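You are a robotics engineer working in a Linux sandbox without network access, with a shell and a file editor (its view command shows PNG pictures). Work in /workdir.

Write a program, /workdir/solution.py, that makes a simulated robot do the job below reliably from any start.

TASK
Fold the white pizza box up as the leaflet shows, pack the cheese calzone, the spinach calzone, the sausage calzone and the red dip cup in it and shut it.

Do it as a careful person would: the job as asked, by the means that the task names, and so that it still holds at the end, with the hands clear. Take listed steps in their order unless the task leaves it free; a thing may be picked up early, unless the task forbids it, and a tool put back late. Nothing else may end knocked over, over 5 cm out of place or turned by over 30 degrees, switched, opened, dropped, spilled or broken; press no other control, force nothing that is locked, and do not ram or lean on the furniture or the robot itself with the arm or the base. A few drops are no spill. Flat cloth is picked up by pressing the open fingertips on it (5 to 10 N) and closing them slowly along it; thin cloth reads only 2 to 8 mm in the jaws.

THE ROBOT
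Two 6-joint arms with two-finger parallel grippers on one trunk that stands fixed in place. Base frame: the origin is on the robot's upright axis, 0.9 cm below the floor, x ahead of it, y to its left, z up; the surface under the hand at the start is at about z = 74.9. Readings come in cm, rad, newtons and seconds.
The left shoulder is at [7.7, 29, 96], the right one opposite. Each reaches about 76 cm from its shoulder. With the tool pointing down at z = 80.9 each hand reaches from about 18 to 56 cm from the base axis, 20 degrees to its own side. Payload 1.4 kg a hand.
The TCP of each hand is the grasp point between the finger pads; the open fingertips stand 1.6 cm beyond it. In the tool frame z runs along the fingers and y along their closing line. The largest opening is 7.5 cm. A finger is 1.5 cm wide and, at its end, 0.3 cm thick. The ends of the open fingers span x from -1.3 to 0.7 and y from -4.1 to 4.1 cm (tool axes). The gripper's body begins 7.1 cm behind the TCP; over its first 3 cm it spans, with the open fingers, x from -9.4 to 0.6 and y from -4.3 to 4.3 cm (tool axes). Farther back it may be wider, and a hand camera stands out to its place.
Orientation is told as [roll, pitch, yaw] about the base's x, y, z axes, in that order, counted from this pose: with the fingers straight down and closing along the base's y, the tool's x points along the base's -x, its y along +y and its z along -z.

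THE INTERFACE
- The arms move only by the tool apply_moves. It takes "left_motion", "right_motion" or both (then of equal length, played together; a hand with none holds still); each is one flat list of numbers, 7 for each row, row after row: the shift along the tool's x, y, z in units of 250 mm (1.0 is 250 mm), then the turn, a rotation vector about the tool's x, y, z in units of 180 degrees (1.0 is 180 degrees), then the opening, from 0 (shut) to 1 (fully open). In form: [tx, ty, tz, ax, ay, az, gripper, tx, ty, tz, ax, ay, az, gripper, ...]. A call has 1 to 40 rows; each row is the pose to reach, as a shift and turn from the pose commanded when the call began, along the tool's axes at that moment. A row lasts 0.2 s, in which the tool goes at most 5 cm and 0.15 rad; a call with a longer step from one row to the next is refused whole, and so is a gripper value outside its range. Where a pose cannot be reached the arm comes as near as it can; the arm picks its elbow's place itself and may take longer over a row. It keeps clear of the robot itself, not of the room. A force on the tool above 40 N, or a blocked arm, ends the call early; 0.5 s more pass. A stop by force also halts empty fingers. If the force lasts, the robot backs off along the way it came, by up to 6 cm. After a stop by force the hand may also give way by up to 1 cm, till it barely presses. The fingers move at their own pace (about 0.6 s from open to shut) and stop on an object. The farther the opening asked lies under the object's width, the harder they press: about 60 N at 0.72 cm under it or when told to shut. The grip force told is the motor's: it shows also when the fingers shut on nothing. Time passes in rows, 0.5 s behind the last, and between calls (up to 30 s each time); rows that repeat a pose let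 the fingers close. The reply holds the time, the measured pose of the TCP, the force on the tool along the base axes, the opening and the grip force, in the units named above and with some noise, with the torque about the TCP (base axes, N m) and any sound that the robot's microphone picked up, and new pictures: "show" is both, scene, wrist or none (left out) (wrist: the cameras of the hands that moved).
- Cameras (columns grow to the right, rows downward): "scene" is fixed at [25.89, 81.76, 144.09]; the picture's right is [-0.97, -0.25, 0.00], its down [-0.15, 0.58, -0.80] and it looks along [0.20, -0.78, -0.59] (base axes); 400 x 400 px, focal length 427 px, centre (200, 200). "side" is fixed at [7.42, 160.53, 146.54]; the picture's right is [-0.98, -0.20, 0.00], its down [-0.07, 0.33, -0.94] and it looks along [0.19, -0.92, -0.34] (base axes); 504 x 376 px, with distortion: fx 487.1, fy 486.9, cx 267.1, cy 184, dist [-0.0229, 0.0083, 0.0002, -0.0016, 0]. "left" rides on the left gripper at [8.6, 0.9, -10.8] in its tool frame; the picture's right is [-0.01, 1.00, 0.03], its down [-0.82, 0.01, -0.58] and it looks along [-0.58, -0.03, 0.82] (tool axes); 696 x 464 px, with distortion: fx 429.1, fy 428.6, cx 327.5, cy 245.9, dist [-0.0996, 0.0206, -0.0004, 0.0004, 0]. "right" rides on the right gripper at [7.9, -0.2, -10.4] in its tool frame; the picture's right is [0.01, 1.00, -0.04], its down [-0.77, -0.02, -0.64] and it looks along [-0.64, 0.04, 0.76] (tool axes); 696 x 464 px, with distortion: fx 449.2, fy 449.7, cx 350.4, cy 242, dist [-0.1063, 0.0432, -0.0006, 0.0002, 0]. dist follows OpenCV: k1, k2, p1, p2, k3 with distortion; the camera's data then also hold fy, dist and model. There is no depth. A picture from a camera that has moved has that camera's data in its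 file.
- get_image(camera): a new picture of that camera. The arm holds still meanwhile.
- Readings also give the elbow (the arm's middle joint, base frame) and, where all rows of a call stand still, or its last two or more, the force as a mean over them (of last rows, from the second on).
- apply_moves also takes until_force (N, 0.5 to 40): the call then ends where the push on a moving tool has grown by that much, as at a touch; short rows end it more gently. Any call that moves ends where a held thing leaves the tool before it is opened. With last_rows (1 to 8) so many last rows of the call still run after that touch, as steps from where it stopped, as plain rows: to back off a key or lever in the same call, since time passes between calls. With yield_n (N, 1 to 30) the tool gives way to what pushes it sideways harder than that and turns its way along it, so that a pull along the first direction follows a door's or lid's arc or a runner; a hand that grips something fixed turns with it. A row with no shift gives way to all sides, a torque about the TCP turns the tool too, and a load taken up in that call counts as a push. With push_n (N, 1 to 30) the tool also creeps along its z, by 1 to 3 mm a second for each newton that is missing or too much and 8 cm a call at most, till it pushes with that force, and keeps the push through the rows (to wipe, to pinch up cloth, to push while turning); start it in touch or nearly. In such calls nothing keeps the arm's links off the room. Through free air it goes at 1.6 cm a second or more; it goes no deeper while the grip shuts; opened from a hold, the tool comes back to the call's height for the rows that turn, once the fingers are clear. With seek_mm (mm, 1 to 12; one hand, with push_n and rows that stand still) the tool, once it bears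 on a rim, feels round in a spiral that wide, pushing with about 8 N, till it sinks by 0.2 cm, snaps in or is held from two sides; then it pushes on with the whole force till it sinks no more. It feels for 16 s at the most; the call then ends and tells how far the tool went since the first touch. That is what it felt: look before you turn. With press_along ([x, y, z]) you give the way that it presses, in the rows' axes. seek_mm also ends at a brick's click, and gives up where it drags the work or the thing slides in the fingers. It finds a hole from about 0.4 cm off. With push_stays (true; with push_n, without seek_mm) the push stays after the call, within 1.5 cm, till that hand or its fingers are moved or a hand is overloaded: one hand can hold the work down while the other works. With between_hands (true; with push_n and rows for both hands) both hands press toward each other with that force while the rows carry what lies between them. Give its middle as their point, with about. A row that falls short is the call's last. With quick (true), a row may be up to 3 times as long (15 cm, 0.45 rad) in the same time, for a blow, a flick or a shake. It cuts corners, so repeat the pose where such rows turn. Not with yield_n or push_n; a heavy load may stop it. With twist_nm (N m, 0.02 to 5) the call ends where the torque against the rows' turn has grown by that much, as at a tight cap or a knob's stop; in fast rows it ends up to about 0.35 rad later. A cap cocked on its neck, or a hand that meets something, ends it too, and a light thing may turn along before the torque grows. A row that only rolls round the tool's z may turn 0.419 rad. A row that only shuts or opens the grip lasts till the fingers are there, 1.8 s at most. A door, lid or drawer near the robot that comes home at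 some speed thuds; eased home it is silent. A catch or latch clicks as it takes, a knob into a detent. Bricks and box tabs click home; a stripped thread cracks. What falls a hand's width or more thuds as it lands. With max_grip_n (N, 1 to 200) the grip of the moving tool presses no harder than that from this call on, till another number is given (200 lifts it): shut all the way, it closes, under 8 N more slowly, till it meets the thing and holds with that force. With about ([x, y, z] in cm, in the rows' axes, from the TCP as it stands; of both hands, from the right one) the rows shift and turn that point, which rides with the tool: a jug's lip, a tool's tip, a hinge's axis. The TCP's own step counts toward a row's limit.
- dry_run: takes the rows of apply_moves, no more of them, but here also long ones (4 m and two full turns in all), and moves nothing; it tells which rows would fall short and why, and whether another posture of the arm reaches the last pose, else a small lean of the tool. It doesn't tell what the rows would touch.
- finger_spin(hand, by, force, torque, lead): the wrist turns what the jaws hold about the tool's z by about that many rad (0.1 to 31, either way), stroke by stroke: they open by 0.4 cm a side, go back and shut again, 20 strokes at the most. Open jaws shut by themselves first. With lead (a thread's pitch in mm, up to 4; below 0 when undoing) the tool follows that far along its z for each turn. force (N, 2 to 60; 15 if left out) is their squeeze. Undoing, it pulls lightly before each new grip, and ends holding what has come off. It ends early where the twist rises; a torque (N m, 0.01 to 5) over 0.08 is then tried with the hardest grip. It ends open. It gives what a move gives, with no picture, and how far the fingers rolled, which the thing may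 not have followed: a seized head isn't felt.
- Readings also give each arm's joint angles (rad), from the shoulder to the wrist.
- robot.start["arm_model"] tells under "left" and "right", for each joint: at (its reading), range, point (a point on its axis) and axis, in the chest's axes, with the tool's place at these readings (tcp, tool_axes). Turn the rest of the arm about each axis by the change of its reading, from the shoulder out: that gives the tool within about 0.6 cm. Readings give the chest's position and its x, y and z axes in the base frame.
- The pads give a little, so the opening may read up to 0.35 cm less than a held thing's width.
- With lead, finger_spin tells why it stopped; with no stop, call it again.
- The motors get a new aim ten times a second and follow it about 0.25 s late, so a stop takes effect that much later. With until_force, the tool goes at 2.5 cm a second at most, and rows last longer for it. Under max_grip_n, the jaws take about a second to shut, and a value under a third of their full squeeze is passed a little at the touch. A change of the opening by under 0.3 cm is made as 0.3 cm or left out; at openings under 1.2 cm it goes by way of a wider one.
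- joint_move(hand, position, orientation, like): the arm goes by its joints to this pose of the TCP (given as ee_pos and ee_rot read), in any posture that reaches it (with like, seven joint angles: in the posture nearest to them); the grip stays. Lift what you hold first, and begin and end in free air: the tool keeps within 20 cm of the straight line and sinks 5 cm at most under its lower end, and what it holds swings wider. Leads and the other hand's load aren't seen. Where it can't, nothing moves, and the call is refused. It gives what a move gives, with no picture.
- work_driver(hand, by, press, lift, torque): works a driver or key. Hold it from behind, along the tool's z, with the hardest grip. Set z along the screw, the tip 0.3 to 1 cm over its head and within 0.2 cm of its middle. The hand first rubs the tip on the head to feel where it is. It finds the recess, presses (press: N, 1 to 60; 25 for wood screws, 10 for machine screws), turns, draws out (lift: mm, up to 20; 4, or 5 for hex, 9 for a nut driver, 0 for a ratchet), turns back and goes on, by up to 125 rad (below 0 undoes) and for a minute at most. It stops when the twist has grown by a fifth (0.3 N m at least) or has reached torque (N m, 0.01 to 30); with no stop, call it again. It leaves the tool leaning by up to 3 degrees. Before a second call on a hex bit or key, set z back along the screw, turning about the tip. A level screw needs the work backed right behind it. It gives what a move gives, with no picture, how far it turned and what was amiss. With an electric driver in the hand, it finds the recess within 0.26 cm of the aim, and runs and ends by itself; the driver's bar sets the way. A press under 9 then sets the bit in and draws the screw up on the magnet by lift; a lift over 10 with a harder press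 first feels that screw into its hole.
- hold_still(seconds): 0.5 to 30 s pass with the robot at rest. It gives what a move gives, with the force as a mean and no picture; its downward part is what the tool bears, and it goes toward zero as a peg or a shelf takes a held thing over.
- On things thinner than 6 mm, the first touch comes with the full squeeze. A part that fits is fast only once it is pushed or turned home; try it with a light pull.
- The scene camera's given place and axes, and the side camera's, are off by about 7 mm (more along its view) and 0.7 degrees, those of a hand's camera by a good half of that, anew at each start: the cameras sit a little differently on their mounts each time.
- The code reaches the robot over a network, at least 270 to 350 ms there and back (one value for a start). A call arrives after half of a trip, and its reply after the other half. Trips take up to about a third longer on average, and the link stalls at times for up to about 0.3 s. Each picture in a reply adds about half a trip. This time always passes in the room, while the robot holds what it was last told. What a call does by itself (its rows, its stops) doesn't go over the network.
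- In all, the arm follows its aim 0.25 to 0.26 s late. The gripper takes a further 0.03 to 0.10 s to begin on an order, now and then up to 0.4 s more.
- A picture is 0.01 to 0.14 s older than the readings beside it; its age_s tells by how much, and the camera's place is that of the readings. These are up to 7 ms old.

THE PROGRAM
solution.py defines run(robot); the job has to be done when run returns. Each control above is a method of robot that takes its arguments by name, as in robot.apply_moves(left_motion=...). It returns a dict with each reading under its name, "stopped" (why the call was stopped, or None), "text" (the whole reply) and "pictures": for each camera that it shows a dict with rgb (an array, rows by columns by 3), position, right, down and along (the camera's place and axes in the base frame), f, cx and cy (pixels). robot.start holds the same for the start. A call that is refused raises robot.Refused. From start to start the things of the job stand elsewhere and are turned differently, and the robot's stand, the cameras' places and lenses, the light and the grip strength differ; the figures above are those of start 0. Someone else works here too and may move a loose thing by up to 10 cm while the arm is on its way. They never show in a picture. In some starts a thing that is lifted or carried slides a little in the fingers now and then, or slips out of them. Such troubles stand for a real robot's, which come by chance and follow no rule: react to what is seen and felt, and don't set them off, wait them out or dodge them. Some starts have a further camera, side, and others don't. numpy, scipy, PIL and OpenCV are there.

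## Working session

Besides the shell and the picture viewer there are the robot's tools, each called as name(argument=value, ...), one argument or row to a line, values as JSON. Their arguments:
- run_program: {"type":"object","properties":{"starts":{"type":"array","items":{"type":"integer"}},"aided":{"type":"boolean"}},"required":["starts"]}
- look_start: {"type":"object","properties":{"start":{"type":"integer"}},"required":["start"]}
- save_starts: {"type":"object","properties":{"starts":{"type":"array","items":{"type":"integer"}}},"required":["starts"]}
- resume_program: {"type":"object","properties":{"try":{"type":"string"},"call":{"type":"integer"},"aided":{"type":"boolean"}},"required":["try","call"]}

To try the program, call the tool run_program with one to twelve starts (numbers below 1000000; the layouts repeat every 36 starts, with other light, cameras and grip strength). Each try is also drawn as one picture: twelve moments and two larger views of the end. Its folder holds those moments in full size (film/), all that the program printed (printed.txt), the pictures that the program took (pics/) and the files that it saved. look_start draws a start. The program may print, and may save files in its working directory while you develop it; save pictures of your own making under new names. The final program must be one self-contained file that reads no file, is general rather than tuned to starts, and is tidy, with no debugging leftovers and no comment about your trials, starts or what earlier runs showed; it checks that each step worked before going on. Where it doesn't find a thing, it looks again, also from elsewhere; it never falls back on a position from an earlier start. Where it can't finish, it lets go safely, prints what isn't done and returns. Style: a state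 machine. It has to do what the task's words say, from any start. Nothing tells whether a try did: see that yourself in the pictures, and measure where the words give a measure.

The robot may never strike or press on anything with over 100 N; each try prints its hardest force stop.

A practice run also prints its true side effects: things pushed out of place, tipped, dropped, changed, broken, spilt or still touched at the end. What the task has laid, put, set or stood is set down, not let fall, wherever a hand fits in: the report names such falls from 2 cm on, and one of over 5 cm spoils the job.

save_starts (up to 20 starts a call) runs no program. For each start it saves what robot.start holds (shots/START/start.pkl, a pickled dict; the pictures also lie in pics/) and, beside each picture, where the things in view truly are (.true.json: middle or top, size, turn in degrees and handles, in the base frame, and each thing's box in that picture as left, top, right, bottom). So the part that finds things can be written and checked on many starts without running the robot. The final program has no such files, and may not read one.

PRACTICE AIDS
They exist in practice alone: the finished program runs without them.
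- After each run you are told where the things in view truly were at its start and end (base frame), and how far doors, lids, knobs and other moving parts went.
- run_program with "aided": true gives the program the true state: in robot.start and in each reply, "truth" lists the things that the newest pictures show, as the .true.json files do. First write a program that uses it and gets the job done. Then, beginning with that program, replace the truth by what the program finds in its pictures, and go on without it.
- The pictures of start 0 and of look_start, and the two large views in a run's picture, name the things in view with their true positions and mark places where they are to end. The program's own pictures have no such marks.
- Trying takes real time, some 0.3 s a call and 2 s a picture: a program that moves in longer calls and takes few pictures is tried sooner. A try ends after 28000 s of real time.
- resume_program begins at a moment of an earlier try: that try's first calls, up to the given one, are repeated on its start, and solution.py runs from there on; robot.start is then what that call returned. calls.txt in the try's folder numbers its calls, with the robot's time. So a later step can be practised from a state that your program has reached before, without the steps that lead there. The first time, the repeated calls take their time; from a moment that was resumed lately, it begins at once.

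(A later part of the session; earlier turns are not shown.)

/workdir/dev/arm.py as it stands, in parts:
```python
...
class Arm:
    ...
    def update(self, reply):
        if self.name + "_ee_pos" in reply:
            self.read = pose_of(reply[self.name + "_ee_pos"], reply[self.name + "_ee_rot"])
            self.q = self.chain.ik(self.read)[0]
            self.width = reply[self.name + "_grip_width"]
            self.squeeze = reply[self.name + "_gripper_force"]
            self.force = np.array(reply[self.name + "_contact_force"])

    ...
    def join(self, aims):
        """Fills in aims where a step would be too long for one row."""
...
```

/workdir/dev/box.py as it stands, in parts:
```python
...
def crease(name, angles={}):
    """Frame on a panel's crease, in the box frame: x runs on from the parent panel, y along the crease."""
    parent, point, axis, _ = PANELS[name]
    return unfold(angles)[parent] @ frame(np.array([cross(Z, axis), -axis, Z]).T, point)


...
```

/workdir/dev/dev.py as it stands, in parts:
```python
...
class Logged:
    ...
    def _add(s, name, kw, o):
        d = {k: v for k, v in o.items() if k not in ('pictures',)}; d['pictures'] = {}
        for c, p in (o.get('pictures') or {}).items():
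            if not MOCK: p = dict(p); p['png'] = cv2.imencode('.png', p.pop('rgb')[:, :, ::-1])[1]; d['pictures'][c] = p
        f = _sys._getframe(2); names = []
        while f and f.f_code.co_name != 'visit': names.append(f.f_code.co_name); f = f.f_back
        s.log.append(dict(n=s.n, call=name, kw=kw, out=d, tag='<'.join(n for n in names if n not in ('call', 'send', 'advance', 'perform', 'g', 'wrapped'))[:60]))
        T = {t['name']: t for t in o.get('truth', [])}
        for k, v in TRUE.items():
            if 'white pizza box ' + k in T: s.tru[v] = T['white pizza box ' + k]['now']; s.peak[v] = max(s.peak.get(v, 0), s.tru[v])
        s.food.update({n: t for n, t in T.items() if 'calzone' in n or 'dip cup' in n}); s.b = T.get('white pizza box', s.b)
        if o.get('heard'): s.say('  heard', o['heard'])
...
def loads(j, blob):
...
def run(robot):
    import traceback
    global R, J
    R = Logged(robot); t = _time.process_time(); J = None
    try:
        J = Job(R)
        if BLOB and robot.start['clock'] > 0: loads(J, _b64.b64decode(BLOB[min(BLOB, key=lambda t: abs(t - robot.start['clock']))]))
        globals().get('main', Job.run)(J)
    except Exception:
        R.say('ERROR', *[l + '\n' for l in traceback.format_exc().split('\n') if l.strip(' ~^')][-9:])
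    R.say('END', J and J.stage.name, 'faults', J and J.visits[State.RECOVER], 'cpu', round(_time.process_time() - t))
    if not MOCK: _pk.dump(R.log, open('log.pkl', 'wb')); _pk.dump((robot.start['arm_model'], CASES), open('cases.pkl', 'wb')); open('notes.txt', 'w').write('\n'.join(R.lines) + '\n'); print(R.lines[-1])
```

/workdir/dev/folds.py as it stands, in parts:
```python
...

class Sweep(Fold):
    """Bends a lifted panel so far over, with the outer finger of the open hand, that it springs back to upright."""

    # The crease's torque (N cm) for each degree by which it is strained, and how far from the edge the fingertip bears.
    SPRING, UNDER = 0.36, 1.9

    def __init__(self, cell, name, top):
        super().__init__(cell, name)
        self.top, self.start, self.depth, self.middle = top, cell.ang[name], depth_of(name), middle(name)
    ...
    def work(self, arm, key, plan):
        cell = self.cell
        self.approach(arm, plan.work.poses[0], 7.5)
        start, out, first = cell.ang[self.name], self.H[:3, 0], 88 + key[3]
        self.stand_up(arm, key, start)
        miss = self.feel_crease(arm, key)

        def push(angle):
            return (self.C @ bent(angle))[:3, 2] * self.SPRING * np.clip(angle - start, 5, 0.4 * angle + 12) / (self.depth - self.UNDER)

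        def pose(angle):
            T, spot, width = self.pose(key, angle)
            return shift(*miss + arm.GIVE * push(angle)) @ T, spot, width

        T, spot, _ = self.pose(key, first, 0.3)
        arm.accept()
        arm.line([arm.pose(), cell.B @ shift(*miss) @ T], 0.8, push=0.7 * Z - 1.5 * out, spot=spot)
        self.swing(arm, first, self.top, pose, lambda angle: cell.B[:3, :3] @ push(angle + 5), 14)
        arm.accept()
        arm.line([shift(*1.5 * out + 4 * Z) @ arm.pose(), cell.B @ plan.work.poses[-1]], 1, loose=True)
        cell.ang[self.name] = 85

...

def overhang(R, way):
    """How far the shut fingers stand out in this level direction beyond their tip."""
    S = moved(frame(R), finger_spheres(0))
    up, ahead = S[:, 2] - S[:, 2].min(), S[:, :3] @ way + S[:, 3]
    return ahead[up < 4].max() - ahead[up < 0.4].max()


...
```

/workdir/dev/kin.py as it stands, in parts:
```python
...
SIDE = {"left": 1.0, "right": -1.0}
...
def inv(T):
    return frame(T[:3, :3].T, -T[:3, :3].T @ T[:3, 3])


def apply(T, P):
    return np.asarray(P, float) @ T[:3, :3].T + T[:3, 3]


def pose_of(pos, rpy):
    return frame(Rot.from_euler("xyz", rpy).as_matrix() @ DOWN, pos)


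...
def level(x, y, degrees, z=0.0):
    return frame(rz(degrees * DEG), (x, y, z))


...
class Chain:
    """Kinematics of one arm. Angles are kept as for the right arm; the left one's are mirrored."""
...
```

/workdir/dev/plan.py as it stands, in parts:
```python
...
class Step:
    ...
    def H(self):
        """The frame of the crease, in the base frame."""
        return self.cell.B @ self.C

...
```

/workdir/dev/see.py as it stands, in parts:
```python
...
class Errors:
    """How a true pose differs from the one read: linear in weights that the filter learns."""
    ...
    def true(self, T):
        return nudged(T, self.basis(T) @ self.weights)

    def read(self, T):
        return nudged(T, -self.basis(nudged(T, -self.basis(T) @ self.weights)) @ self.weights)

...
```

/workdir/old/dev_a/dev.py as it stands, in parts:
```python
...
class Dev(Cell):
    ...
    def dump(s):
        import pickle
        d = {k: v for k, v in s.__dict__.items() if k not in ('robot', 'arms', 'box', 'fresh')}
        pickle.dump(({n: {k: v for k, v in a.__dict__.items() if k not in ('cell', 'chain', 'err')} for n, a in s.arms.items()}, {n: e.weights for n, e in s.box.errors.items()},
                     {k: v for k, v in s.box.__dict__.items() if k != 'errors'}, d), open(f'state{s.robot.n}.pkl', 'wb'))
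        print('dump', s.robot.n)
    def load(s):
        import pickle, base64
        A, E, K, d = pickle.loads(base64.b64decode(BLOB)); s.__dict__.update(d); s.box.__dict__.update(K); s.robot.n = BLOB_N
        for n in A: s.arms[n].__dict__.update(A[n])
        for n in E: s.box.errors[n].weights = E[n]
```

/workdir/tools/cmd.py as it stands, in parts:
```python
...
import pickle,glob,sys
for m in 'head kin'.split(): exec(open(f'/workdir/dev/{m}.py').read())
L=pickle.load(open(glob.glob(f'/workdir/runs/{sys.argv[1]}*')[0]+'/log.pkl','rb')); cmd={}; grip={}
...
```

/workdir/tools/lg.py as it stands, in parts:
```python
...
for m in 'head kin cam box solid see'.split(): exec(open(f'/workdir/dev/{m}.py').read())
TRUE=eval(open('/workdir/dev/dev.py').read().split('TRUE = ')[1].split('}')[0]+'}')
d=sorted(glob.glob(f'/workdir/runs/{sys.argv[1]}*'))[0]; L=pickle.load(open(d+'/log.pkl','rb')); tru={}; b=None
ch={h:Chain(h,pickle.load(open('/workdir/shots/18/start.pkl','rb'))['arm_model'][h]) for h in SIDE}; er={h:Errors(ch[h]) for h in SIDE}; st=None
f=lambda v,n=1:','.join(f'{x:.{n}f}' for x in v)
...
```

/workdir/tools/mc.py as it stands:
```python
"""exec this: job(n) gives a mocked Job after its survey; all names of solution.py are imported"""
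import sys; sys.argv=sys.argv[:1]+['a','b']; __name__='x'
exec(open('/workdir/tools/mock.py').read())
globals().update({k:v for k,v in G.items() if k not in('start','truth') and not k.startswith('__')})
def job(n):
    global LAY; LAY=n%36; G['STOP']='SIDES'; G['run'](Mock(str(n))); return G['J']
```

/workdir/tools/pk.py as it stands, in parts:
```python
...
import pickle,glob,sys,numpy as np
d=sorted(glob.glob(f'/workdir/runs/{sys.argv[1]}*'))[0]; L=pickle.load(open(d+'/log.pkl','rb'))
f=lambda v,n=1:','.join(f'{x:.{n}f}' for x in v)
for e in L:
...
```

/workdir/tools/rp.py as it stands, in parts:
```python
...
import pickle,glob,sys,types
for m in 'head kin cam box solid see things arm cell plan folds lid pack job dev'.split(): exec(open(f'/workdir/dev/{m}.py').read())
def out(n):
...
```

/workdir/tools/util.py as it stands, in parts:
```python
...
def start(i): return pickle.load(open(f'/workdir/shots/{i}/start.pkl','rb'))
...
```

```bash
cd /workdir; export OMP_NUM_THREADS=1; python3 tools/lg.py 088_start9 752 776 back lid flap | cut -c1-110; echo; python3 tools/lg.py 088_start31 700 717 back lid flap | cut -c1-110
```

```text
752 r settle<get_under -0.3,38.5,2.1 F 0,0,3 w0.0 g41 box 0.0,0.0 -0  6 -4 83 
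753 r line<touch_down -0.1,38.3,0.1 F 5,3,9 w0.0 g40 box 0.0,0.0 -0  6 -4 83 
754 r bear<touch_down -0.1,38.4,0.1 F 1,1,9 w0.0 g41 box 0.0,0.0 -0  6 -4 83 
755 r line<nudge 0.2,38.4,0.3 F -2,-0,-3 w0.0 g40 box 0.0,0.0 -0  6 -4 83 
756 r line<get_under -0.2,36.1,0.3 F -1,2,0 w0.0 g41 box 0.0,0.0 -0  6 -4 83 
757 r line<follow -0.6,8.2,18.3 F 5,6,0 w0.0 g41 box -0.4,-1.0 3  6 10 83 
758 l line<rise 0.5,-6.1,8.7 F -0,1,-3 w0.0 g41 box -0.4,-1.0 3  6 9 83 
759 l go<work -0.8,-15.3,7.8 F -0,-1,2 w0.0 g41 box -0.4,-1.0 3  89 9 83 
760 l line<work -0.7,-11.8,3.9 F -6,-4,-2 w0.0 g41 box -0.4,-0.9 3  89 9 83 
761 r line<follow -0.9,0.7,11.6 F 5,7,-0 w0.0 g41 box -0.4,-0.9 3  90 57 83 
762 l line<work -0.5,-14.6,7.3 F -0,-0,-2 w0.0 g40 box -0.4,-0.9 3  90 57 83 
763 l settle<work -0.6,-14.8,7.7 F -2,0,-2 w0.0 g41 box -0.4,-0.9 3  90 57 83 
764 r line<follow -0.9,-0.6,8.4 F 4,7,0 w0.0 g40 box -0.4,-0.9 3  90 76 83 
765 l line<tuck -1.1,-9.6,8.4 F -5,-7,0 w0.0 g41 box -0.5,-0.2 3  87 81 82 
766 r line<follow -0.7,0.0,8.2 F 4,10,2 w0.0 g41 box -0.5,-0.1 3  87 81 83 
767 l line<tuck -1.3,-9.6,7.5 F -0,-5,3 w0.0 g41 box -0.5,-0.0 3  87 80 83 
768 r line<follow -0.7,0.1,8.0 F 5,9,9 w0.0 g41 box -0.5,-0.0 3  87 80 83 
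769 l line<tuck -1.4,-9.8,6.9 F 2,-6,6 w0.0 g41 box -0.5,-0.0 3  87 80 85 
770 r line<follow -0.7,-0.4,8.1 F 8,12,12 w0.0 g41 box -0.5,-0.0 3  87 76 90 
771 l line<tuck -0.6,-14.9,6.8 F 5,5,-0 w0.0 g40 box -1.0,-0.9 3  87 76 88 
772 r line<follow -1.2,-1.2,8.1 F 5,8,10 w0.0 g40 box -1.0,-0.9 3  87 76 88 
773 r line<follow -1.3,-1.1,8.0 F 6,9,11 w0.0 g40 box -1.0,-0.9 3  87 76 87 
774 r line<follow -1.8,-2.1,7.9 F 4,6,16 w0.0 g41 box -1.7,-1.6 4  87 77 86 
775 r bear<work -1.6,-1.9,7.4 F 3,3,23 w0.0 g41 box -1.7,-1.6 4  87 77 85 
776 r line<follow -0.7,2.1,14.2 F -5,-6,0 w0.0 g40 box -1.5,-1.5 4  79 57 76 

700 l go<work 0.1,-15.0,7.3 F -0,-1,2 w0.0 g41 box -0.2,-0.8 2  89 9 83 
701 l line<work -0.3,-12.0,3.7 F -4,-5,-2 w0.0 g41 box -0.2,-0.7 2  90 8 83 
702 r line<follow -0.5,2.0,10.4 F 4,6,2 w0.0 g45 box -0.2,-0.7 2  90 60 83 
703 l line<work -0.4,-14.8,7.5 F 1,0,-2 w0.0 g40 box -0.2,-0.7 2  90 60 83 
704 r line<follow -0.4,1.0,7.9 F 5,7,2 w0.0 g44 box -0.2,-0.7 2  90 76 83 
705 l line<tuck -0.8,-10.0,7.8 F -5,-7,0 w0.0 g41 box -0.4,-0.2 2  87 80 84 
706 r line<follow -0.4,1.5,7.7 F 4,8,3 w0.0 g44 box -0.4,-0.1 2  87 81 106 
707 l line<tuck -0.3,-9.2,6.8 F -1,-3,2 w0.0 g41 box -0.3,0.1 2  87 83 107 
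708 r line<follow -0.3,1.5,6.5 F 3,7,6 w0.0 g45 box -0.3,0.1 2  87 87 110 
709 l line<tuck -0.1,-9.4,5.4 F -1,-3,2 w0.0 g40 box -0.2,0.3 2  87 90 100 
710 r line<follow -0.2,1.7,5.3 F 3,6,6 w0.0 g44 box -0.3,0.5 2  88 94 89 
711 l line<tuck -0.5,-14.8,6.9 F 5,3,0 w0.0 g41 box -0.3,0.5 2  88 94 89 
712 r line<follow -0.2,1.7,5.3 F 5,8,3 w0.0 g45 box -0.3,0.5 2  88 94 89 
713 r line<follow -0.2,1.4,5.2 F 5,10,7 w0.0 g45 box -0.3,0.5 2  90 91 92 
714 r line<follow -0.1,1.3,5.2 F 1,1,14 w0.0 g45 box -0.3,0.5 2  90 91 92 
715 r bear<work 0.2,1.5,4.6 F 2,1,24 w0.0 g45 box -0.3,0.5 2  90 91 92 
716 r line<follow -0.1,3.0,13.0 F -3,-5,0 w0.0 g45 box -0.3,0.5 2  87 89 90 
717 l line<rise -0.6,-14.9,13.8 F 0,1,-3 w0.0 g41 box -0.3,0.5 2  87 89 90 
```

```bash
cd /workdir; export OMP_NUM_THREADS=1; grep -E 'Sweep [ws].*\^([0-9]{2}|1[01][0-9]) ' runs/088*/notes.txt | sed 's/runs.088_start//; s/.notes.txt//; s/ [fb]e.*//; s/|.*//; s/ v0.*sw.* m/ m/' | cut -c1-90; grep -n -B1 -A8 'feel_crease' dev/dev.py
```

```text
1:[410] 376 Sweep w+ r(-20,-1,3,-20) l(0,22,30,315,180) m0.8,0.1 sw183/8 ^89 w+=46(49) 
1:[441] 410 Sweep w+ r(-30,1,0,-20) l(0,18,15,315,180) m0.4,-0 sw189/6 ^87 w+=48(49) 
1:[483] 441 Sweep w+ r(-20,-1,0,-10) l(0,18,15,270,135) m0.7,0 sw191/9 ^86 w+=48(49) 
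10:[117] 92 Sweep s- r(40,-1,-6,-4) l(6,0,15,270,225) m1.3,1.3 sw171/2 ^74 s-=39(39)
10:[149] 117 Sweep s- r(40,-1,-3,-10) l(6,0,42,270,180) m-0.1,0.2 sw175/9 ^83 s-=48(47)
10:[177] 149 Sweep s- r(40,-1,0,-10) l(6,-4,42,270,180) m-0.2,0.1 sw179/7 ^84 s-=48(47)
10:[466] 431 Sweep w- r(20,1,-3,-10) l(6,26,30,315,90) m0.2,-0 sw187/11 ^87 w-=50(52) 
10:[568] 540 Sweep w+ r(-40,1,0,-4) l(0,22,42,315,180) m1.3,1.1 sw187/3 ^92 w+=47(47) 
13:[118] 93 Sweep s- l(-40,1,-3,-10) r(6,8,30,90,135) m1.3,1.3 sw171/2 ^78 s-=41(41)
13:[140] 118 Sweep s- l(-20,-1,0,-4) r(0,8,42,45,135) m0.3,0.8 sw175/2 ^83 s-=46(45)
13:[419] 393 Sweep w- r(40,-1,0,-10) l(6,22,15,315,45) m1.3,1.3 sw187/2 ^82 w-=44(43) 
13:[477] 451 Sweep w+ r(-40,1,0,-10) l(0,18,15,315,180) m1.3,0.7 sw187/4 ^80 w+=44(43) 
13:[509] 477 Sweep w+ l(20,-1,-3,-20) r(0,34,30,135,90) m0.2,0.1 sw190/6 ^78 w+=44(44) 
13:[536] 509 Sweep w+ r(-30,1,0,-20) l(0,18,15,315,180) m0.6,0.2 sw191/5 ^74 w+=44(43) 
13:[567] 536 Sweep w+ r(-20,-1,6,-20) l(0,26,30,315,180) m0.5,0.2 sw186/7 ^76 w+=44(43) 
13:[602] 567 Sweep w+ r(-20,-1,3,-10) l(0,22,30,315,180) m0.6,0.1 sw191/9 ^83 w+=48(47) 
16:[418] 386 Sweep w- r(30,-1,-3,-10) l(0,22,30,315,45) m0.6,0.3 sw181/8 ^84 w-=49(47) 
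2:[368] 348 Sweep w+ r(-20,-1,0,-20) l(-6,22,30,315,180) m0,0 sw177/3 ^17 w+=17(16) 
2:[448] 421 Sweep w- r(40,-1,0,-10) l(0,22,42,315,180) m1.3,1.3 sw186/2 ^83 w-=44(44) 
2:[478] 448 Sweep w- r(30,-1,-3,-4) l(0,22,30,315,225) m0.6,0 sw179/10 ^109 w-=62(62) 
21:[114] 88 Sweep s- l(-40,1,-3,-4) r(6,8,30,90,135) m1.3,1.3 sw171/2 ^79 s-=43(44)
21:[432] 405 Sweep w- r(40,-1,0,-10) l(6,22,15,315,45) m1.3,1.2 sw185/2 ^82 w-=46(44) 
27:[426] 399 Sweep w- r(-10,1,6,-10) l(0,34,42,90,315) m-0.2,0 sw187/5 ^85 w-=48(47) 
27:[452] 426 Sweep w- l(30,-1,0,-20) r(0,18,15,225,0) m1.3,-0.1 sw182/4 ^77 w-=48(48) 
31:[465] 436 Sweep w+ r(-40,1,0,-4) l(0,22,42,315,180) m1.3,0.8 sw187/3 ^97 w+=49(50) 
5:[485] 454 Sweep w+ r(-40,1,0,-4) l(0,22,42,315,180) m1.3,0.6 sw187/3 ^99 w+=52(53) 
6:[57] 30 Sweep s+ l(30,-1,0,-10) r(-6,4,42,90,225) m1.3,0.7 sw171/5 ^81 s+=45(46)
6:[202] 176 Sweep s- l(-30,1,0,-10) r(0,8,42,90,315) m1.3,1.3 sw171/2 ^82 s-=42(42)
6:[539] 513 Sweep w+ r(-40,1,0,-4) l(0,22,42,315,180) m-1.3,0.7 sw184/3 ^42 w+=16(13) 
8:[472] 442 Sweep w- r(40,-1,3,-10) l(0,18,30,315,45) m0.6,0 sw185/7 ^113 w-=62(63) 
8:[566] 539 Sweep w+ r(-40,1,0,-4) l(0,22,42,315,180) m1.3,1 sw187/3 ^85 w+=46(46) 
9:[160] 133 Sweep s- l(-20,-1,0,-4) r(0,8,42,45,135) m0.8,1.1 sw171/2 ^80 s-=44(44)
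9:[448] 416 Sweep w- r(30,-1,-6,-10) l(6,30,30,315,90) m0.4,0 sw177/8 ^86 w-=49(48) 
9:[550] 521 Sweep w+ r(-40,1,0,-4) l(0,22,42,315,180) m1.3,0.9 sw187/3 ^94 w+=48(49) 
61-
62:@patch(Sweep, 'feel_crease')
63-def g(f, s, *a):
64-    r = f(s, *a); R.notes.append('m' + fmt((s.C[:3, :3].T @ r)[::2].round(1))); return r
65-
66-
67-@patch(Carry, 'pick')
68-def g(f, s, arm, grasp):
69-    r = f(s, arm, grasp); R.notes.append(f'w{arm.width} d{(r - grasp)[:3, 3].round(1)}'); return r
70-
```

```bash
cd /workdir; export OMP_NUM_THREADS=1; cat > tools/sw.py <<'E'
"""python3 tools/sw.py RUN a b panel: outer fingertip in the believed crease frame"""
import pickle,glob,sys,numpy as np,zlib
for m in 'head kin cam box solid see'.split(): exec(open(f'/workdir/dev/{m}.py').read())
TRUE=eval(open('/workdir/dev/dev.py').read().split('TRUE = ')[1].split('}')[0]+'}')
d=sorted(glob.glob(f'/workdir/runs/{sys.argv[1]}*'))[0]; L=pickle.load(open(d+'/log.pkl','rb')); tru={}; b=None; name=sys.argv[4]
ch={h:Chain(h,pickle.load(open('/workdir/shots/18/start.pkl','rb'))['arm_model'][h]) for h in SIDE}; er={h:Errors(ch[h]) for h in SIDE}; st=None
f=lambda v,n=1:','.join(f'{x:.{n}f}' for x in v)
for e in L:
    o=e['out']
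    for t in o.get('truth',[]):
        n=t['name'].replace('white pizza box ','')
        if n=='white pizza box': b=level(*t['centre'][:2],t['yaw'],t['centre'][2]); tilt=t['tilt']
        else: tru[TRUE.get(n,n.split()[0])]=t
    if st and int(sys.argv[2])<=e['n']<=int(sys.argv[3]) and any(k in e['tag'] for k in ('stand_up','feel','swing','line<work','touch_down')):
        A,E,K=pickle.loads(zlib.decompress(st))[:3]
        for h in [k[:-7] for k in e['kw'] if 'motion' in k][:1]:
            er[h].weights=E[h]; H=K['B']@crease(name); T=inv(H)@er[h].true(pose_of(o[h+'_ee_pos'],o[h+'_ee_rot']))@A[h]['offset']; M=inv(b0@crease(name))@b@crease(name)
            sp=np.array([0.6 if T[2,0]<0 else -0.6,3.75*np.sign(T[0,1]),1.55]); F=H[:3,:3].T@o[h+'_contact_force']
            print(e['n'],'<'.join(x[:5] for x in e['tag'].split('<')[1:3]),f(apply(T,sp)[::2]),f'r{np.degrees(np.arcsin(T[0,2])):.0f}','F',f(F[::2],0),f'b{apply(M,(0,apply(T,sp)[1],0))[0]:.1f}',f't{tilt}'*(tilt>0),f"{tru[name]['now']:.0f}" if name in tru else '-')
    if 'state' in e: st=e['state']; b0=b
E
s(){ python3 tools/sw.py 088_start$1 $2 $3 $4 > tmp/c$5.txt; }; s 31 436 465 wing+ 1; s 13 393 419 wing- 2; s 1 376 410 wing+ 3; s 10 431 466 wing- 4; paste tmp/c1.txt tmp/c2.txt | column -t -s$'\t'; echo; paste tmp/c3.txt tmp/c4.txt | column -t -s$'\t'
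```

```text
bash: column: command not found
bash: column: command not found
```

```bash
cd /workdir; paste -d'|' tmp/c1.txt tmp/c2.txt; echo; paste -d'|' tmp/c3.txt tmp/c4.txt
```

```text
442 stand<work 5.6,2.8 r-3 F 1,2 b-0.8  15|399 stand<work 5.3,3.4 r-8 F 2,2 b0.1  18
443 stand<work 5.3,2.7 r-3 F 5,2 b-0.8  15|400 touch<stand 5.5,-0.1 r-8 F -0,4 b0.1  18
444 touch<stand 5.3,-0.4 r-3 F -0,9 b-0.8  15|401 touch<stand 5.4,-0.2 r-8 F -2,8 b0.1  18
445 touch<stand 5.3,-0.4 r-2 F 0,7 b-0.8  15|402 stand<work 3.9,0.1 r-8 F 10,1 b0.1  18
446 stand<work 3.6,-0.3 r-4 F 8,2 b-0.9  16|403 swing<stand 3.3,1.2 r-8 F 12,-2 b0.1  34
447 swing<stand 2.9,1.1 r-4 F 6,-7 b-1.0  32|404 swing<stand 2.4,2.3 r-7 F 11,-4 b0.1  51
448 swing<stand 1.9,2.0 r-3 F 7,-6 b-1.5  43|405 swing<stand 1.8,2.8 r-6 F 11,-4 b0.1  62
449 swing<stand 1.9,2.6 r-1 F 10,-2 b-1.5  43|406 swing<stand 1.4,2.9 r-6 F 11,-3 b0.1  67
450 swing<stand 1.8,2.7 r-1 F 10,-0 b-1.5  44|407 swing<stand 0.8,3.2 r-7 F 10,-2 b0.1  76
451 swing<stand 1.3,3.0 r-1 F 12,0 b-1.5  51|408 swing<stand 0.4,3.2 r-7 F 10,-0 b0.1  80
452 swing<stand 1.1,3.2 r-1 F 13,1 b-1.5  54|409 swing<stand 0.3,3.2 r-7 F 11,-1 b0.1  82
453 swing<stand 0.4,3.6 r-1 F 12,3 b-1.6  64|410 feel_<work 2.7,0.0 r-4 F 3,6 b0.1  43
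454 swing<stand -1.9,3.8 r-5 F 10,0 b-1.6  97|411 nudge<feel_ 1.6,1.1 r-1 F 11,5 b0.1  61
455 feel_<work 1.9,-0.2 r1 F 6,19 b-1.6  43|412 work<flaps 1.7,3.7 r-9 F -8,0 b0.1  44
456 nudge<feel_ 1.3,0.4 r4 F 13,12 b-1.6  54|413 swing<work -2.0,2.4 r-13 F 7,-2 b0.1  44
457 work<flaps 1.1,3.2 r-4 F -4,-2 b-1.6  60|414 swing<work -4.6,-0.1 r-14 F 2,17 b0.1  44
458 swing<work -1.0,3.3 r-5 F 8,1 b-1.6  84|415 work<flaps 4.2,8.6 r-8 F -9,-0 b0.1  44
459 swing<work -1.3,1.6 r-4 F 10,2 b-1.6  86|
460 swing<work -0.5,-0.4 r-2 F 6,6 b-1.6  76|
461 work<flaps 4.0,8.3 r-3 F -4,-2 b-1.6  49|

381 stand<work 5.5,3.3 r-18 F -1,4 b-0.2  16|436 stand<work 4.9,4.0 r-10 F -5,1 b0.0  22
382 stand<work 5.5,3.2 r-18 F -0,3 b-0.2  16|437 touch<stand 5.0,-0.1 r-10 F 1,4 b0.0  22
383 stand<work 5.2,3.3 r-18 F 1,3 b-0.2  16|438 touch<stand 4.9,-0.2 r-10 F 2,7 b0.0  22
384 touch<stand 5.4,-0.2 r-18 F 2,15 b-0.2  16|439 stand<work 3.6,0.0 r-10 F 9,-1 b0.0  22
385 touch<stand 5.4,-0.2 r-18 F -0,10 b-0.2  16|440 swing<stand 2.7,1.4 r-10 F 10,-2 b0.0  42
386 stand<work 3.7,-0.1 r-19 F 7,3 b-0.2  16|441 swing<stand 1.7,2.3 r-9 F 10,-3 b0.0  60
387 swing<stand 2.9,1.4 r-19 F 6,-6 b-0.2  35|442 swing<stand 1.0,2.8 r-8 F 9,-4 b0.0  71
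388 swing<stand 2.3,2.1 r-17 F 6,-7 b-0.2  47|443 swing<stand 0.7,2.8 r-8 F 9,-3 b0.0  75
389 swing<stand 2.0,2.4 r-16 F 8,-2 b-0.2  54|444 swing<stand 0.4,2.9 r-8 F 8,-2 b0.0  78
390 swing<stand 1.7,2.6 r-16 F 11,2 b-0.2  58|445 swing<stand 0.3,2.9 r-9 F 9,-1 b0.0  80
391 swing<stand 0.7,3.0 r-17 F 10,2 b-0.2  72|446 swing<stand 0.2,2.9 r-8 F 10,-2 b0.0  82
392 swing<stand 0.6,2.9 r-17 F 11,2 b-0.2  72|447 swing<stand 0.1,2.9 r-8 F 10,-1 b0.0  82
393 swing<stand 0.2,3.0 r-17 F 11,1 b-0.2  79|448 feel_<work 0.4,-0.1 r-10 F 2,8 b0.0  71
394 swing<stand -0.3,3.1 r-18 F 10,-0 b-0.2  89|449 nudge<feel_ 0.1,-0.1 r-8 F 10,3 b0.0  73
395 feel_<work 0.6,-0.3 r-18 F 6,15 b-0.2  60|450 work<flaps 1.0,1.7 r-10 F 1,-5 b0.0  68
396 nudge<feel_ 0.5,-0.2 r-16 F 10,11 b-0.2  62|451 swing<work 0.0,2.0 r-9 F 11,-2 b0.0  81
397 work<flaps 1.3,2.4 r-20 F -3,-4 b-0.2  63|452 swing<work -0.1,1.9 r-8 F 11,-2 b0.0  83
398 swing<work 0.6,2.6 r-19 F 8,2 b-0.2  72|453 swing<work -0.2,1.9 r-8 F 12,1 b0.0  83
399 swing<work 0.1,2.3 r-18 F 10,4 b-0.2  78|454 swing<work -0.6,1.8 r-8 F 12,0 b0.0  86
400 swing<work 0.0,2.0 r-18 F 11,5 b-0.2  78|455 swing<work -0.6,1.7 r-7 F 12,3 b0.0  87
401 swing<work -0.1,1.8 r-18 F 11,6 b-0.2  78|456 swing<work -0.7,1.3 r-8 F 13,5 b0.0  86
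402 swing<work -0.2,1.6 r-17 F 12,5 b-0.2  78|457 swing<work -0.6,1.1 r-7 F 13,4 b0.0  86
403 swing<work -0.4,1.4 r-17 F 14,5 b-0.2  78|458 swing<work -0.7,1.0 r-7 F 14,6 b0.0  86
404 swing<work -0.4,0.8 r-17 F 12,5 b-0.7  73|459 swing<work -0.7,0.8 r-6 F 14,6 b0.0  86
405 swing<work -0.6,-0.2 r-17 F 11,7 b-0.6  69|460 swing<work -0.7,0.4 r-6 F 12,8 b0.0  85
406 work<flaps 4.1,8.7 r-18 F -4,-0 b-0.6  46|461 swing<work -0.8,-0.6 r-6 F 9,15 b0.0  83
|462 work<flaps 3.9,8.6 r-10 F -8,-1 b0.1  50
```

```bash
cd /workdir; export OMP_NUM_THREADS=1; grep -E 'Sweep w.*\^172 ' runs/088*/notes.txt | sed 's/runs.088_start//; s/.notes.txt:/ /; s/[][]//g' | awk '{print $1,$3,$2,$5,$6}' | shuf -n 11 --random-source=solution.py | while read r a b w k; do echo "$r $w $k: $(python3 tools/sw.py 088_start$r $a $b wing${w:1} | grep -E 'nudge|work<|swing<work' | awk '{printf "%s/%s ", $3, $NF}')"; done; python3 - <<'E'
s=open('/workdir/old/dev_085/folds.py').read(); print(s[s.index('class Sweep'):s.index('def overhang')])
E
```

```text
1 w- r(20,1,-3,-10): 0.1,-0.4/77 0.9,1.6/74 0.1,1.7/83 -0.0,1.7/86 -0.1,1.7/88 -0.5,1.7/95 -1.1,1.5/108 -2.0,0.8/142 -2.3,-0.1/172 -1.9,-0.1/172 -1.9,-0.1/172 -2.0,-0.2/172 -2.0,-0.2/172 -2.0,-0.3/172 -2.1,-0.3/172 -2.0,-0.3/172 -2.2,-0.7/172 4.0,8.6/104 
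16 w+ l(20,-1,0,-20): 0.2,-0.3/67 1.5,1.8/63 0.5,2.2/75 0.1,2.3/84 -0.5,2.3/96 -1.3,2.0/117 -2.3,0.9/153 -2.3,0.0/172 -1.9,-0.1/172 4.0,8.5/98 
31 w+ l(20,-1,-3,-20): -0.8,-0.3/68 0.3,1.7/67 -0.3,1.8/73 -0.5,1.8/77 -0.9,1.9/85 -1.5,1.9/94 -2.0,1.7/110 -2.8,1.0/144 -3.0,0.0/172 -2.5,-0.2/172 3.9,8.0/98 
9 w+ l(20,-1,-3,-20): -0.8,-0.3/67 0.6,1.9/65 -0.3,2.2/75 -0.6,2.3/82 -1.1,2.3/92 -1.8,2.2/108 -2.8,1.6/134 -3.5,0.3/170 -3.1,-0.0/172 -2.9,-0.1/172 -3.0,-0.1/172 -2.9,-0.2/172 -2.8,-0.3/172 -2.7,-0.7/172 3.9,8.5/103 
6 w- r(20,1,-3,-4): 0.1,-0.1/86 1.2,2.5/76 -0.1,2.5/91 -0.4,2.5/97 -1.1,2.2/115 -2.1,1.4/142 -2.7,0.1/172 -2.4,0.1/172 4.4,8.5/97 
1 w+ r(-10,-1,6,-20): -0.4,-0.2/63 0.9,2.5/62 0.2,2.7/70 -0.4,2.9/80 -1.0,2.9/91 -1.8,2.7/107 -2.8,2.1/131 -3.5,1.1/154 -3.7,0.3/172 -3.5,0.2/172 -3.5,0.2/172 -3.5,0.1/172 -3.1,-0.2/172 -3.0,-0.3/172 -2.9,-0.4/172 -3.0,-0.4/172 -2.9,-0.4/172 -3.0,-0.4/172 -3.0,-0.4/172 4.2,8.6/104 
8 w- r(40,-1,0,-10): 0.1,-0.1/78 1.0,2.0/77 0.5,2.0/83 0.1,2.0/91 -0.3,1.9/99 -0.6,1.8/107 -1.0,1.7/117 -1.5,1.3/137 -2.0,0.3/172 -1.7,0.2/172 -1.6,0.1/172 -1.7,0.1/172 -1.8,-0.2/172 -1.8,-0.3/172 -1.8,-0.3/172 -1.8,-0.3/172 -1.9,-0.3/172 -1.9,-0.3/172 -1.8,-0.3/172 4.6,8.4/104 
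9 w- r(40,-1,0,-10): 0.1,-0.3/74 1.1,1.8/70 0.1,2.0/81 -0.0,1.9/83 -0.1,1.9/84 -0.3,1.9/86 -1.2,1.7/112 -2.3,0.8/152 -2.5,-0.1/172 -2.2,-0.1/172 -2.2,-0.1/172 -2.2,-0.2/172 -2.2,-0.2/172 -2.3,-0.4/172 -2.4,-0.5/172 4.4,8.4/103 
8 w+ r(-30,1,0,-20): 0.5,-0.3/56 1.5,2.4/58 0.4,2.8/71 -0.8,2.8/90 -1.7,2.2/110 -2.7,1.4/139 -3.1,0.5/164 -3.0,0.1/172 -2.8,0.0/172 -2.8,-0.0/172 -2.6,-0.3/172 -2.4,-0.4/172 -2.3,-0.5/172 -2.3,-0.5/172 -2.3,-0.5/172 -2.3,-0.5/172 -2.2,-0.5/172 -2.2,-0.5/172 4.0,8.7/104 
2 w- r(40,-1,0,-10): -0.2,-0.2/79 0.3,1.6/79 0.0,1.7/82 -0.2,1.7/87 -0.4,1.7/93 -0.7,1.7/99 -0.9,1.6/106 -1.2,1.5/113 -1.7,1.2/133 -2.1,0.6/155 -2.2,0.0/172 -1.9,0.1/172 -1.9,0.1/172 -1.9,0.0/172 -1.9,-0.0/172 -2.0,-0.0/172 -2.1,-0.2/172 -2.0,-0.3/172 -2.1,-0.4/172 -2.0,-0.3/172 -2.0,-0.3/172 -2.1,-0.4/172 -1.9,-0.3/172 -2.1,-0.4/172 -1.9,-0.2/172 -2.2,-0.5/172 -1.9,-0.2/172 -2.3,-0.5/172 3.7,8.5/104 
21 w+ r(-10,-1,6,-20): 0.6,-0.3/67 2.0,2.4/65 0.9,2.6/82 0.1,2.6/97 -0.9,2.2/118 -1.9,1.3/145 -2.2,0.2/172 -2.0,0.0/172 -1.9,-0.1/172 -1.8,-0.2/172 4.6,8.6/102 
class Sweep(Fold):
    """Bends a lifted panel so far over, with the outer finger of the open hand, that it springs back to upright."""

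    def __init__(self, cell, name, top):
        super().__init__(cell, name)
        self.top, self.start, self.depth, self.middle = top, cell.ang[name], depth_of(name), middle(name)
        self.changes, self.swept = family(name), self.passes(100, 125, 150, top)
        rolls = [(-20, -20), (-10, -10), (-3, -5)] + [(-3, 15), (-10, 0)] * (top < 155)

        def poses(*key):
            return [above(self.pose(key, angle, out)[0], z) for angle, out, z in
                    ((self.start, 1.2, 6), (self.start, 1.2, 0), (90, 0, 0), (top, 0, 0), (80, 3.5, 6))]

        self.ways = Ways([(*key, *roll) for key in itertools.product(range(-40, 41, 10), (1, -1), (0, -3, 3, -6, 6))
                          for roll in rolls],
                         lambda fore, flip, u, roll, _: 0.005 * abs(fore) + 0.02 * abs(u) + 0.1 * (roll > -5),
                         poses, 7.5, family(name))
        self.helps = holds(18, 22, 26, 30, 34) if PANELS[name][0] == "lid" else holds(-8, -4, 0, 4, 8)

    def mismatch(self, key, places):
        return 0.04 * np.abs(apply(inv(self.C), places)[:, 1] - self.middle - key[2])

    def pose(self, key, angle, out=0.0, under=1.7):
        """The finger bears on the panel's edge with its pad or, when the panel leans away, on its face with its tip."""
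        roll = np.interp(angle, (30, 100), key[3:])
        if angle < 90 + roll:
            p = apply(bent(angle), (self.depth, 0, -CARD / 2))
            p = p - bent(roll)[:3, 2] * min(under, p[2])
        else:
            p = apply(bent(angle), (self.depth - under, 0, -CARD / 2 - 0.15 * np.sin((angle - 90 - roll) * DEG)))
        T, spot = leaning(key[0], key[1], roll, p + (out, key[2] + self.middle, 0), 3.75)
        return self.C @ T, spot, 7.5

    def work(self, arm, key, plan):
        cell = self.cell
        self.approach(arm, plan.work.poses[0], 7.5)
        start, out = cell.ang[self.name], self.H[:3, 0]
        height = self.depth * np.sin(start * DEG)
        under = height if height < 2.6 else 1.9
        T, spot, _ = self.pose(key, start, 1.2, under)
        T = cell.B @ T
        on_table = height < 2.6 and cell.inland(apply(T, spot)) > 1
        if not on_table:
            under = min(1.9, height - 0.45)
            T = cell.B @ self.pose(key, start, 1.2, under)[0]

        def pose(angle):
            # The blank and the hand give under the push, so the finger has to go that much farther.
            return self.pose(key, angle, np.interp(angle, (35, 70), (0, -0.6)), np.interp(angle, (90, 125), (under, 1.9)))

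        arm.line(above(T, under + 2))
        arm.settle(0.5)
        if on_table:
            touch_down(arm, T, spot)
        else:
            arm.line(T, step=0.8)
            arm.settle(0.2)
        arm.line(cell.B @ pose(start)[0], 0.4, push=-5 * out - on_table * Z, spot=spot)
        self.swing(arm, start, self.top, pose, lambda a: self.across(a) * np.interp(a, (0, 70, 110, 170), (1.5, 4, 6.5, 11))
                   - out * np.interp(a, (35, 70, 100, 130, 160), (6.5, 1.5, 3, 3, 0)))
        arm.accept()
        arm.line([shift(*1.5 * out + 4 * Z) @ arm.pose(), cell.B @ plan.work.poses[-1]], 1, loose=True)
        cell.ang[self.name] = 85
```

```bash
cd /workdir; sed -n 1,40p tools/qs.py
```

```text
"""exec this: quasi-static arm + one creased panel, for trying sweep controllers"""
exec(open('/workdir/tools/mc.py').read())
import math
G['Arm'].aims=_a
J=job(0); cell=J.cell; cell.confirm_box=lambda:None; cell.food=[]; cell.inland=lambda P:20+0*np.asarray(P)[...,0]
class Phys(Mock):
    def setup(s,h,q,H,depth,th,rng):
        s.h,s.depth,s.th,s.th0,s.peak=h,depth,th,th,th; s.q[h]=q.copy(); s.T[h]=s.cmd[h]=s.ch[h].fk(q); s.w[h]=7.5
        s.Hi=shift(rng.normal(0.2,.3),0,rng.normal(0.2,.35))@inv(H); s.k=.41*rng.uniform(.6,1.3); s.mu=rng.uniform(.45,.85); s.fr=rng.uniform(.7,1.3,6); s.ft=np.zeros(2); s.tt=np.zeros(2); s.flex=np.zeros(3); s.log=[]; s.fmax=0; s.give=rng.uniform(.02,.07)
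    def apply_moves(s,show='none',**kw):
        h=s.h; ch=s.ch[h]; R=np.array(kw[h+'_motion']).reshape(-1,7); K=Arm.STIFF*100; qa=ch.ik(s.cmd[h])[0]; q=s.q[h]; dt=.002
        for r in list(R)+[R[-1]]*3:
            D=frame(rot(r[3:6]*np.pi),r[:3]*25); qb=ch.ik(s.cmd[h]@D)[0]
            for part in range(2):
                T=s.Hi@ch.fk(q); Jf=ch.jacobian(q); dead=s.fr*(Arm.DEAD+.00055*np.abs(Jf[2])); sg=np.sign(T[0,1])
                c=corner(T[:3,:3],sg*3.9)-(0,0,.1); p0=apply(T,c); Jw=s.Hi[:3,:3]@Jf[3:]; Jp=s.Hi[:3,:3]@Jf[:3]+np.cross(Jw.T,T[:3,:3]@c).T
                n=sg*T[:3,1]; ux,uz=unit(np.array([-n[2],n[0]])); q0=q.copy(); Ju=np.cross(Jw.T,(ux,0,uz)).T; Ji=Jp+np.cross(Jw.T,-7.8*n).T; zi=p0[2]-7.8*n[2]
                for i in range(50):
                    qc=qa+(qb-qa)*(part*50+i+1)/100+Arm.SAG; p=p0+Jp@(q-q0)+s.flex; x,z=p[0],p[2]
                    a=math.radians(s.th); ex,ez=math.cos(a),math.sin(a); L=s.depth-.14
                    t=(L*ex-x)*ux+(L*ez-z)*uz; d1=-(L*ex-x)*uz+(L*ez-z)*ux
                    rr=x*ex+z*ez; d2=x*ez-z*ex
                    if t>0 and ex*uz-ez*ux>0 and d1<(d2 if rr>.15 else x): d,nx,nz,rr=d1,uz,-ux,L
                    elif rr<.15: d,nx,nz,t,rr=x,1,0,0,0
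                    elif rr<L: d,nx,nz,t=d2,ez,-ex,0
                    else: nx,nz=x-L*ex,z-L*ez; d=math.hypot(nx,nz); nx/=d; nz/=d; t=0; rr=L
                    N=max(0,60*(.29-d)) if d>-.3 else 0
                    m=math.hypot(*s.ft)
                    if m>s.mu*N: s.ft*=s.mu*N/m
                    f=np.array([N*nx-s.ft[0]*nz,s.ft[1],N*nz+s.ft[0]*nx]); Jc=Jp+t*Ju
                    Nt=max(0,-60*z); m=math.hypot(*s.tt)
                    if m>.6*Nt: s.tt*=.6*Nt/m
                    e=qc-q+(f@Jc+np.array([s.tt[0],s.tt[1],Nt])@Jp+max(0,60*(.29-zi-Ji[2]@(q-q0)))*Ji[2])/K
                    dq=(e-np.clip(e,-dead,dead))*dt/.15; q=q+dq
                    dth=(-(rr*ex*f[2]-rr*ez*f[0])-s.k*(s.th-s.th0))*dt*8; dth=min(dth,172-s.th); s.th+=dth; s.th0=max(s.th0,.6*(s.th-20)); s.peak=max(s.peak,s.th)
                    df=(s.give*(f+(s.tt[0],s.tt[1],Nt))-s.flex)*.02; s.flex+=df; vp=Jp@dq+df; v=Jc@dq+df; w=math.radians(dth)*rr
                    s.ft-=40*np.array([-(v[0]+w*ez)*nz+(v[2]-w*ex)*nx,v[1]]); s.tt-=40*vp[:2]; s.fmax=max(s.fmax,N)
            qa=qb
        s.q[h]=q; s.cmd[h]=s.cmd[h]@D; s.T[h]=ch.fk(q); s.log.append(f'{s.th:.0f} x{x:.1f} z{z:.1f} r{math.hypot(x,z):.1f} N{N:.0f} t{s.ft[0]:.0f},{s.ft[1]:.0f}')
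        return s.reply()
```

```bash
cd /workdir; export OMP_NUM_THREADS=1; grep -E 'Sweep w' runs/085*/notes.txt | sed 's/runs.085_start//; s/.notes.txt:/ /; s/[][]//g' | awk '{print $1,$3,$2,$5,$6}' | while read r a b w k; do echo "$r $w $k: $(python3 tools/sw.py 085_start$r $a $b wing${w:1} | grep -E 'swing<work' | awk '$NF>75 || $3 ~ /^-/ {printf "%s/%s ", $3, $NF}' | cut -c1-150)"; done | grep ' w+' | head -24
```

```text
0 w+ r(-40,1,0,-3,-5): -1.1,3.5/87 -3.2,3.0/123 -4.7,1.2/160 
1 w+ l(40,-1,3,-10,-10): 0.2,3.1/82 -1.2,3.0/105 -7.0,3.0/84 -7.5,-0.1/69 
1 w+ l(30,-1,0,-20,-20): -1.2,2.8/111 -4.0,2.4/147 -5.2,-0.1/73 
1 w+ r(-40,1,0,-20,-20): -4.2,4.2/86 -7.1,2.2/73 -4.8,-0.4/73 
13 w+ l(30,-1,0,-10,-10): -1.2,4.1/101 -5.3,3.5/94 -6.4,0.0/65 
13 w+ l(40,-1,3,-20,-20): -1.4,2.9/102 -7.4,2.8/68 -7.5,-0.1/68 
13 w+ r(-30,1,0,-20,-20): -0.8,2.8/104 -2.8,3.0/133 -4.4,1.9/160 -4.4,0.3/80 
19 w+ l(30,-1,0,-20,-20): -0.8,3.8/94 -2.8,3.3/126 -7.0,2.5/66 
19 w+ l(20,-1,-3,-10,-10): -1.3,3.1/108 -5.6,3.1/91 -5.9,-0.1/69 
19 w+ r(-40,1,0,-20,-20): -1.9,3.3/115 -6.7,3.5/69 -4.6,-0.1/69 
19 w+ l(20,-1,0,-20,-20): -1.6,3.4/113 -5.9,2.8/83 -5.2,0.0/71 
19 w+ r(-30,1,0,-10,-10): -1.1,2.6/110 -4.4,2.9/124 -5.0,0.1/73 
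3 w+ r(-40,1,0,-10,-10): -1.2,3.5/84 -3.2,3.0/121 -4.5,1.3/160 
31 w+ r(-40,1,0,-3,-5): -1.0,3.3/84 -2.8,2.9/113 -6.9,2.5/114 -6.4,-0.1/74 
31 w+ l(30,-1,0,-20,-20): -2.5,3.4/123 -6.1,0.9/94 
35 w+ l(30,-1,0,-20,-20): 0.9,3.8/81 -0.6,3.8/103 -2.4,2.9/132 -3.4,1.1/163 
6 w+ r(-40,1,0,-3,-5): -1.4,4.0/88 -4.1,3.2/128 -7.0,0.7/63 
6 w+ l(40,-1,3,-20,-20): -1.4,3.3/103 -7.2,2.9/66 -7.0,-0.2/65 
6 w+ l(30,-1,3,-20,-20): -1.0,2.8/102 -3.8,2.8/139 -5.8,-0.1/69 
6 w+ r(-20,-1,6,-20,-20): -0.9,2.9/106 -4.1,3.1/132 -5.2,0.6/70 
6 w+ r(-30,1,0,-20,-20): -1.7,3.3/117 -7.1,4.1/72 -3.6,-0.2/71 
6 w+ r(-30,1,0,-10,-10): -1.5,3.1/115 -7.2,3.6/72 -4.3,-0.2/71 
8 w+ r(-40,1,0,-3,-5): -0.6,3.2/88 -2.2,2.9/115 -8.3,3.0/74 -6.2,-0.1/71 
8 w+ r(-30,1,0,-20,-20): -1.7,3.3/120 -7.0,3.7/74 -3.6,-0.1/72 
```

```bash
cd /workdir; export OMP_NUM_THREADS=1; cat > tmp/a.py <<'E'
import pickle,glob,sys,numpy as np,zlib,re
for m in 'head kin cam box solid see'.split(): exec(open(f'/workdir/dev/{m}.py').read())
TRUE=eval(open('/workdir/dev/dev.py').read().split('TRUE = ')[1].split('}')[0]+'}')
ch={h:Chain(h,pickle.load(open('/workdir/shots/18/start.pkl','rb'))['arm_model'][h]) for h in SIDE}; er={h:Errors(ch[h]) for h in SIDE}
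out=[]
for d in sorted(glob.glob('/workdir/runs/088*')):
    L=pickle.load(open(d+'/log.pkl','rb')); tru={}; st=None; b=None
    S=[(int(m[2]),int(m[1]),{'w':'wing','s':'side','f':'fla'}[m[3][0]]+m[3][-1],m[4],[]) for m in re.finditer(r'\[(\d+)\] (\d+) Sweep (\S+) (\S+)',open(d+'/notes.txt').read())]
    for e in L:
        o=e['out']
        for t in o.get('truth',[]):
            n=t['name'].replace('white pizza box ','')
            if n=='white pizza box': b=level(*t['centre'][:2],t['yaw'],t['centre'][2])
            else: tru[TRUE.get(n,n.split()[0])]=t
        for a0,a1,name,key,rows in S:
            if a0<e['n']<=a1 and any(k in e['tag'] for k in ('stand_up','feel','swing','line<work','touch_down')):
                A,E,K=pickle.loads(zlib.decompress(st))[:3]; h='left' if key[0]=='l' else 'right'
                er[h].weights=E[h]; H=K['B']@crease(name); T=inv(H)@er[h].true(pose_of(o[h+'_ee_pos'],o[h+'_ee_rot']))@A[h]['offset']
                sp=np.array([0.6 if T[2,0]<0 else -0.6,3.75*np.sign(T[0,1]),1.55]); p=apply(T,sp); nn=T[:3,1]*np.sign(T[0,1])
                rows.append((e['tag'].split('<')[1],p[0],p[2],np.arctan2(-nn[2],nn[0]),*(H[:3,:3].T@o[h+'_contact_force'])[::2],apply(inv(H)@b@crease(name),(0,p[1],0))[0],tru[name]['now']))
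        if 'state' in e: st=e['state']
    out+=[(d[-2:],)+s for s in S]
pickle.dump(out,open('/workdir/tmp/sweeps.pkl','wb'))
E
python3 tmp/a.py; cat > tmp/b.py <<'E'
import pickle,numpy as np
X=[]
for d,a0,a1,name,key,rows in pickle.load(open('/workdir/tmp/sweeps.pkl','rb')):
    D={'w':4.42,'s':5.32,'f':4.46}[name[0]]
    def miss(r,dz):
        a=np.radians(r[7]); ex,ez=D*np.cos(a)+.14*np.sin(a),D*np.sin(a); z=r[2]-dz
        return r[1]-max(ex-(ez-z)*np.tan(r[3]), z/np.tan(a)+.14/np.sin(a))
    td=[r for r in rows if r[0]=='touch_down']; c=[r for r in rows if r[0]=='stand_up'][-1]
    k=[i for i,r in enumerate(rows) if r[0]=='feel_crease']
    sw=[r for r in rows[:k[0] if k else 0] if r[0]=='swing' and 70<r[7]<100]
    if not td or not sw or c[7]>30: continue
    dz=td[-1][2]+.14+.1
    m=np.median([miss(r,dz) for r in sw]); X.append((miss(c,dz),m,dz,sw[-1][2]-dz-D*np.sin(np.radians(sw[-1][7])),sw[-1][6]-c[6],c[7],name[0]=='s'))
X=np.array(X)
for s in (0,1):
    Y=X[X[:,-1]==s]; print(len(Y),'edge',Y[:,0].mean().round(2),Y[:,0].std().round(2),'up',Y[:,1].mean().round(2),Y[:,1].std().round(2),'diff',np.sort(Y[:,1]-Y[:,0]).round(1),'dz',Y[:,2].mean().round(2),Y[:,2].std().round(2),'under',np.sort(-Y[:,3]).round(1),'slide',np.sort(Y[:,4]).round(1)[:8])
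E
python3 tmp/b.py
```

```text
32 edge -0.07 0.34 up -0.47 0.55 diff [-2.3 -1.7 -1.2 -1.  -0.9 -0.8 -0.4 -0.3 -0.3 -0.3 -0.3 -0.3 -0.3 -0.2
 -0.2 -0.2 -0.2 -0.2 -0.2 -0.2 -0.2 -0.2 -0.2 -0.2 -0.1 -0.1 -0.1 -0.1
 -0.1 -0.1 -0.   0. ] dz -0.04 0.13 under [0.5 0.6 0.8 0.8 0.8 0.9 1.  1.  1.  1.2 1.2 1.2 1.2 1.3 1.3 1.3 1.4 1.4
 1.4 1.5 1.5 1.5 1.5 1.6 1.9 1.9 1.9 2.  2.  2.1 2.2 2.2] slide [-1.4 -1.1 -0.8 -0.8 -0.7 -0.3 -0.  -0. ]
24 edge -0.07 0.36 up -0.33 0.44 diff [-1.  -0.9 -0.6 -0.5 -0.5 -0.4 -0.3 -0.3 -0.2 -0.2 -0.2 -0.2 -0.2 -0.2
 -0.2 -0.1 -0.1 -0.1 -0.1 -0.1 -0.1 -0.   0.   0.1] dz 0.07 0.3 under [0.4 0.5 0.8 0.9 1.  1.1 1.1 1.2 1.2 1.2 1.2 1.2 1.3 1.4 1.5 1.5 1.5 1.5
 1.6 1.7 1.8 1.8 1.9 1.9] slide [-0.9 -0.8 -0.6 -0.5 -0.4 -0.3 -0.2 -0.1]
```

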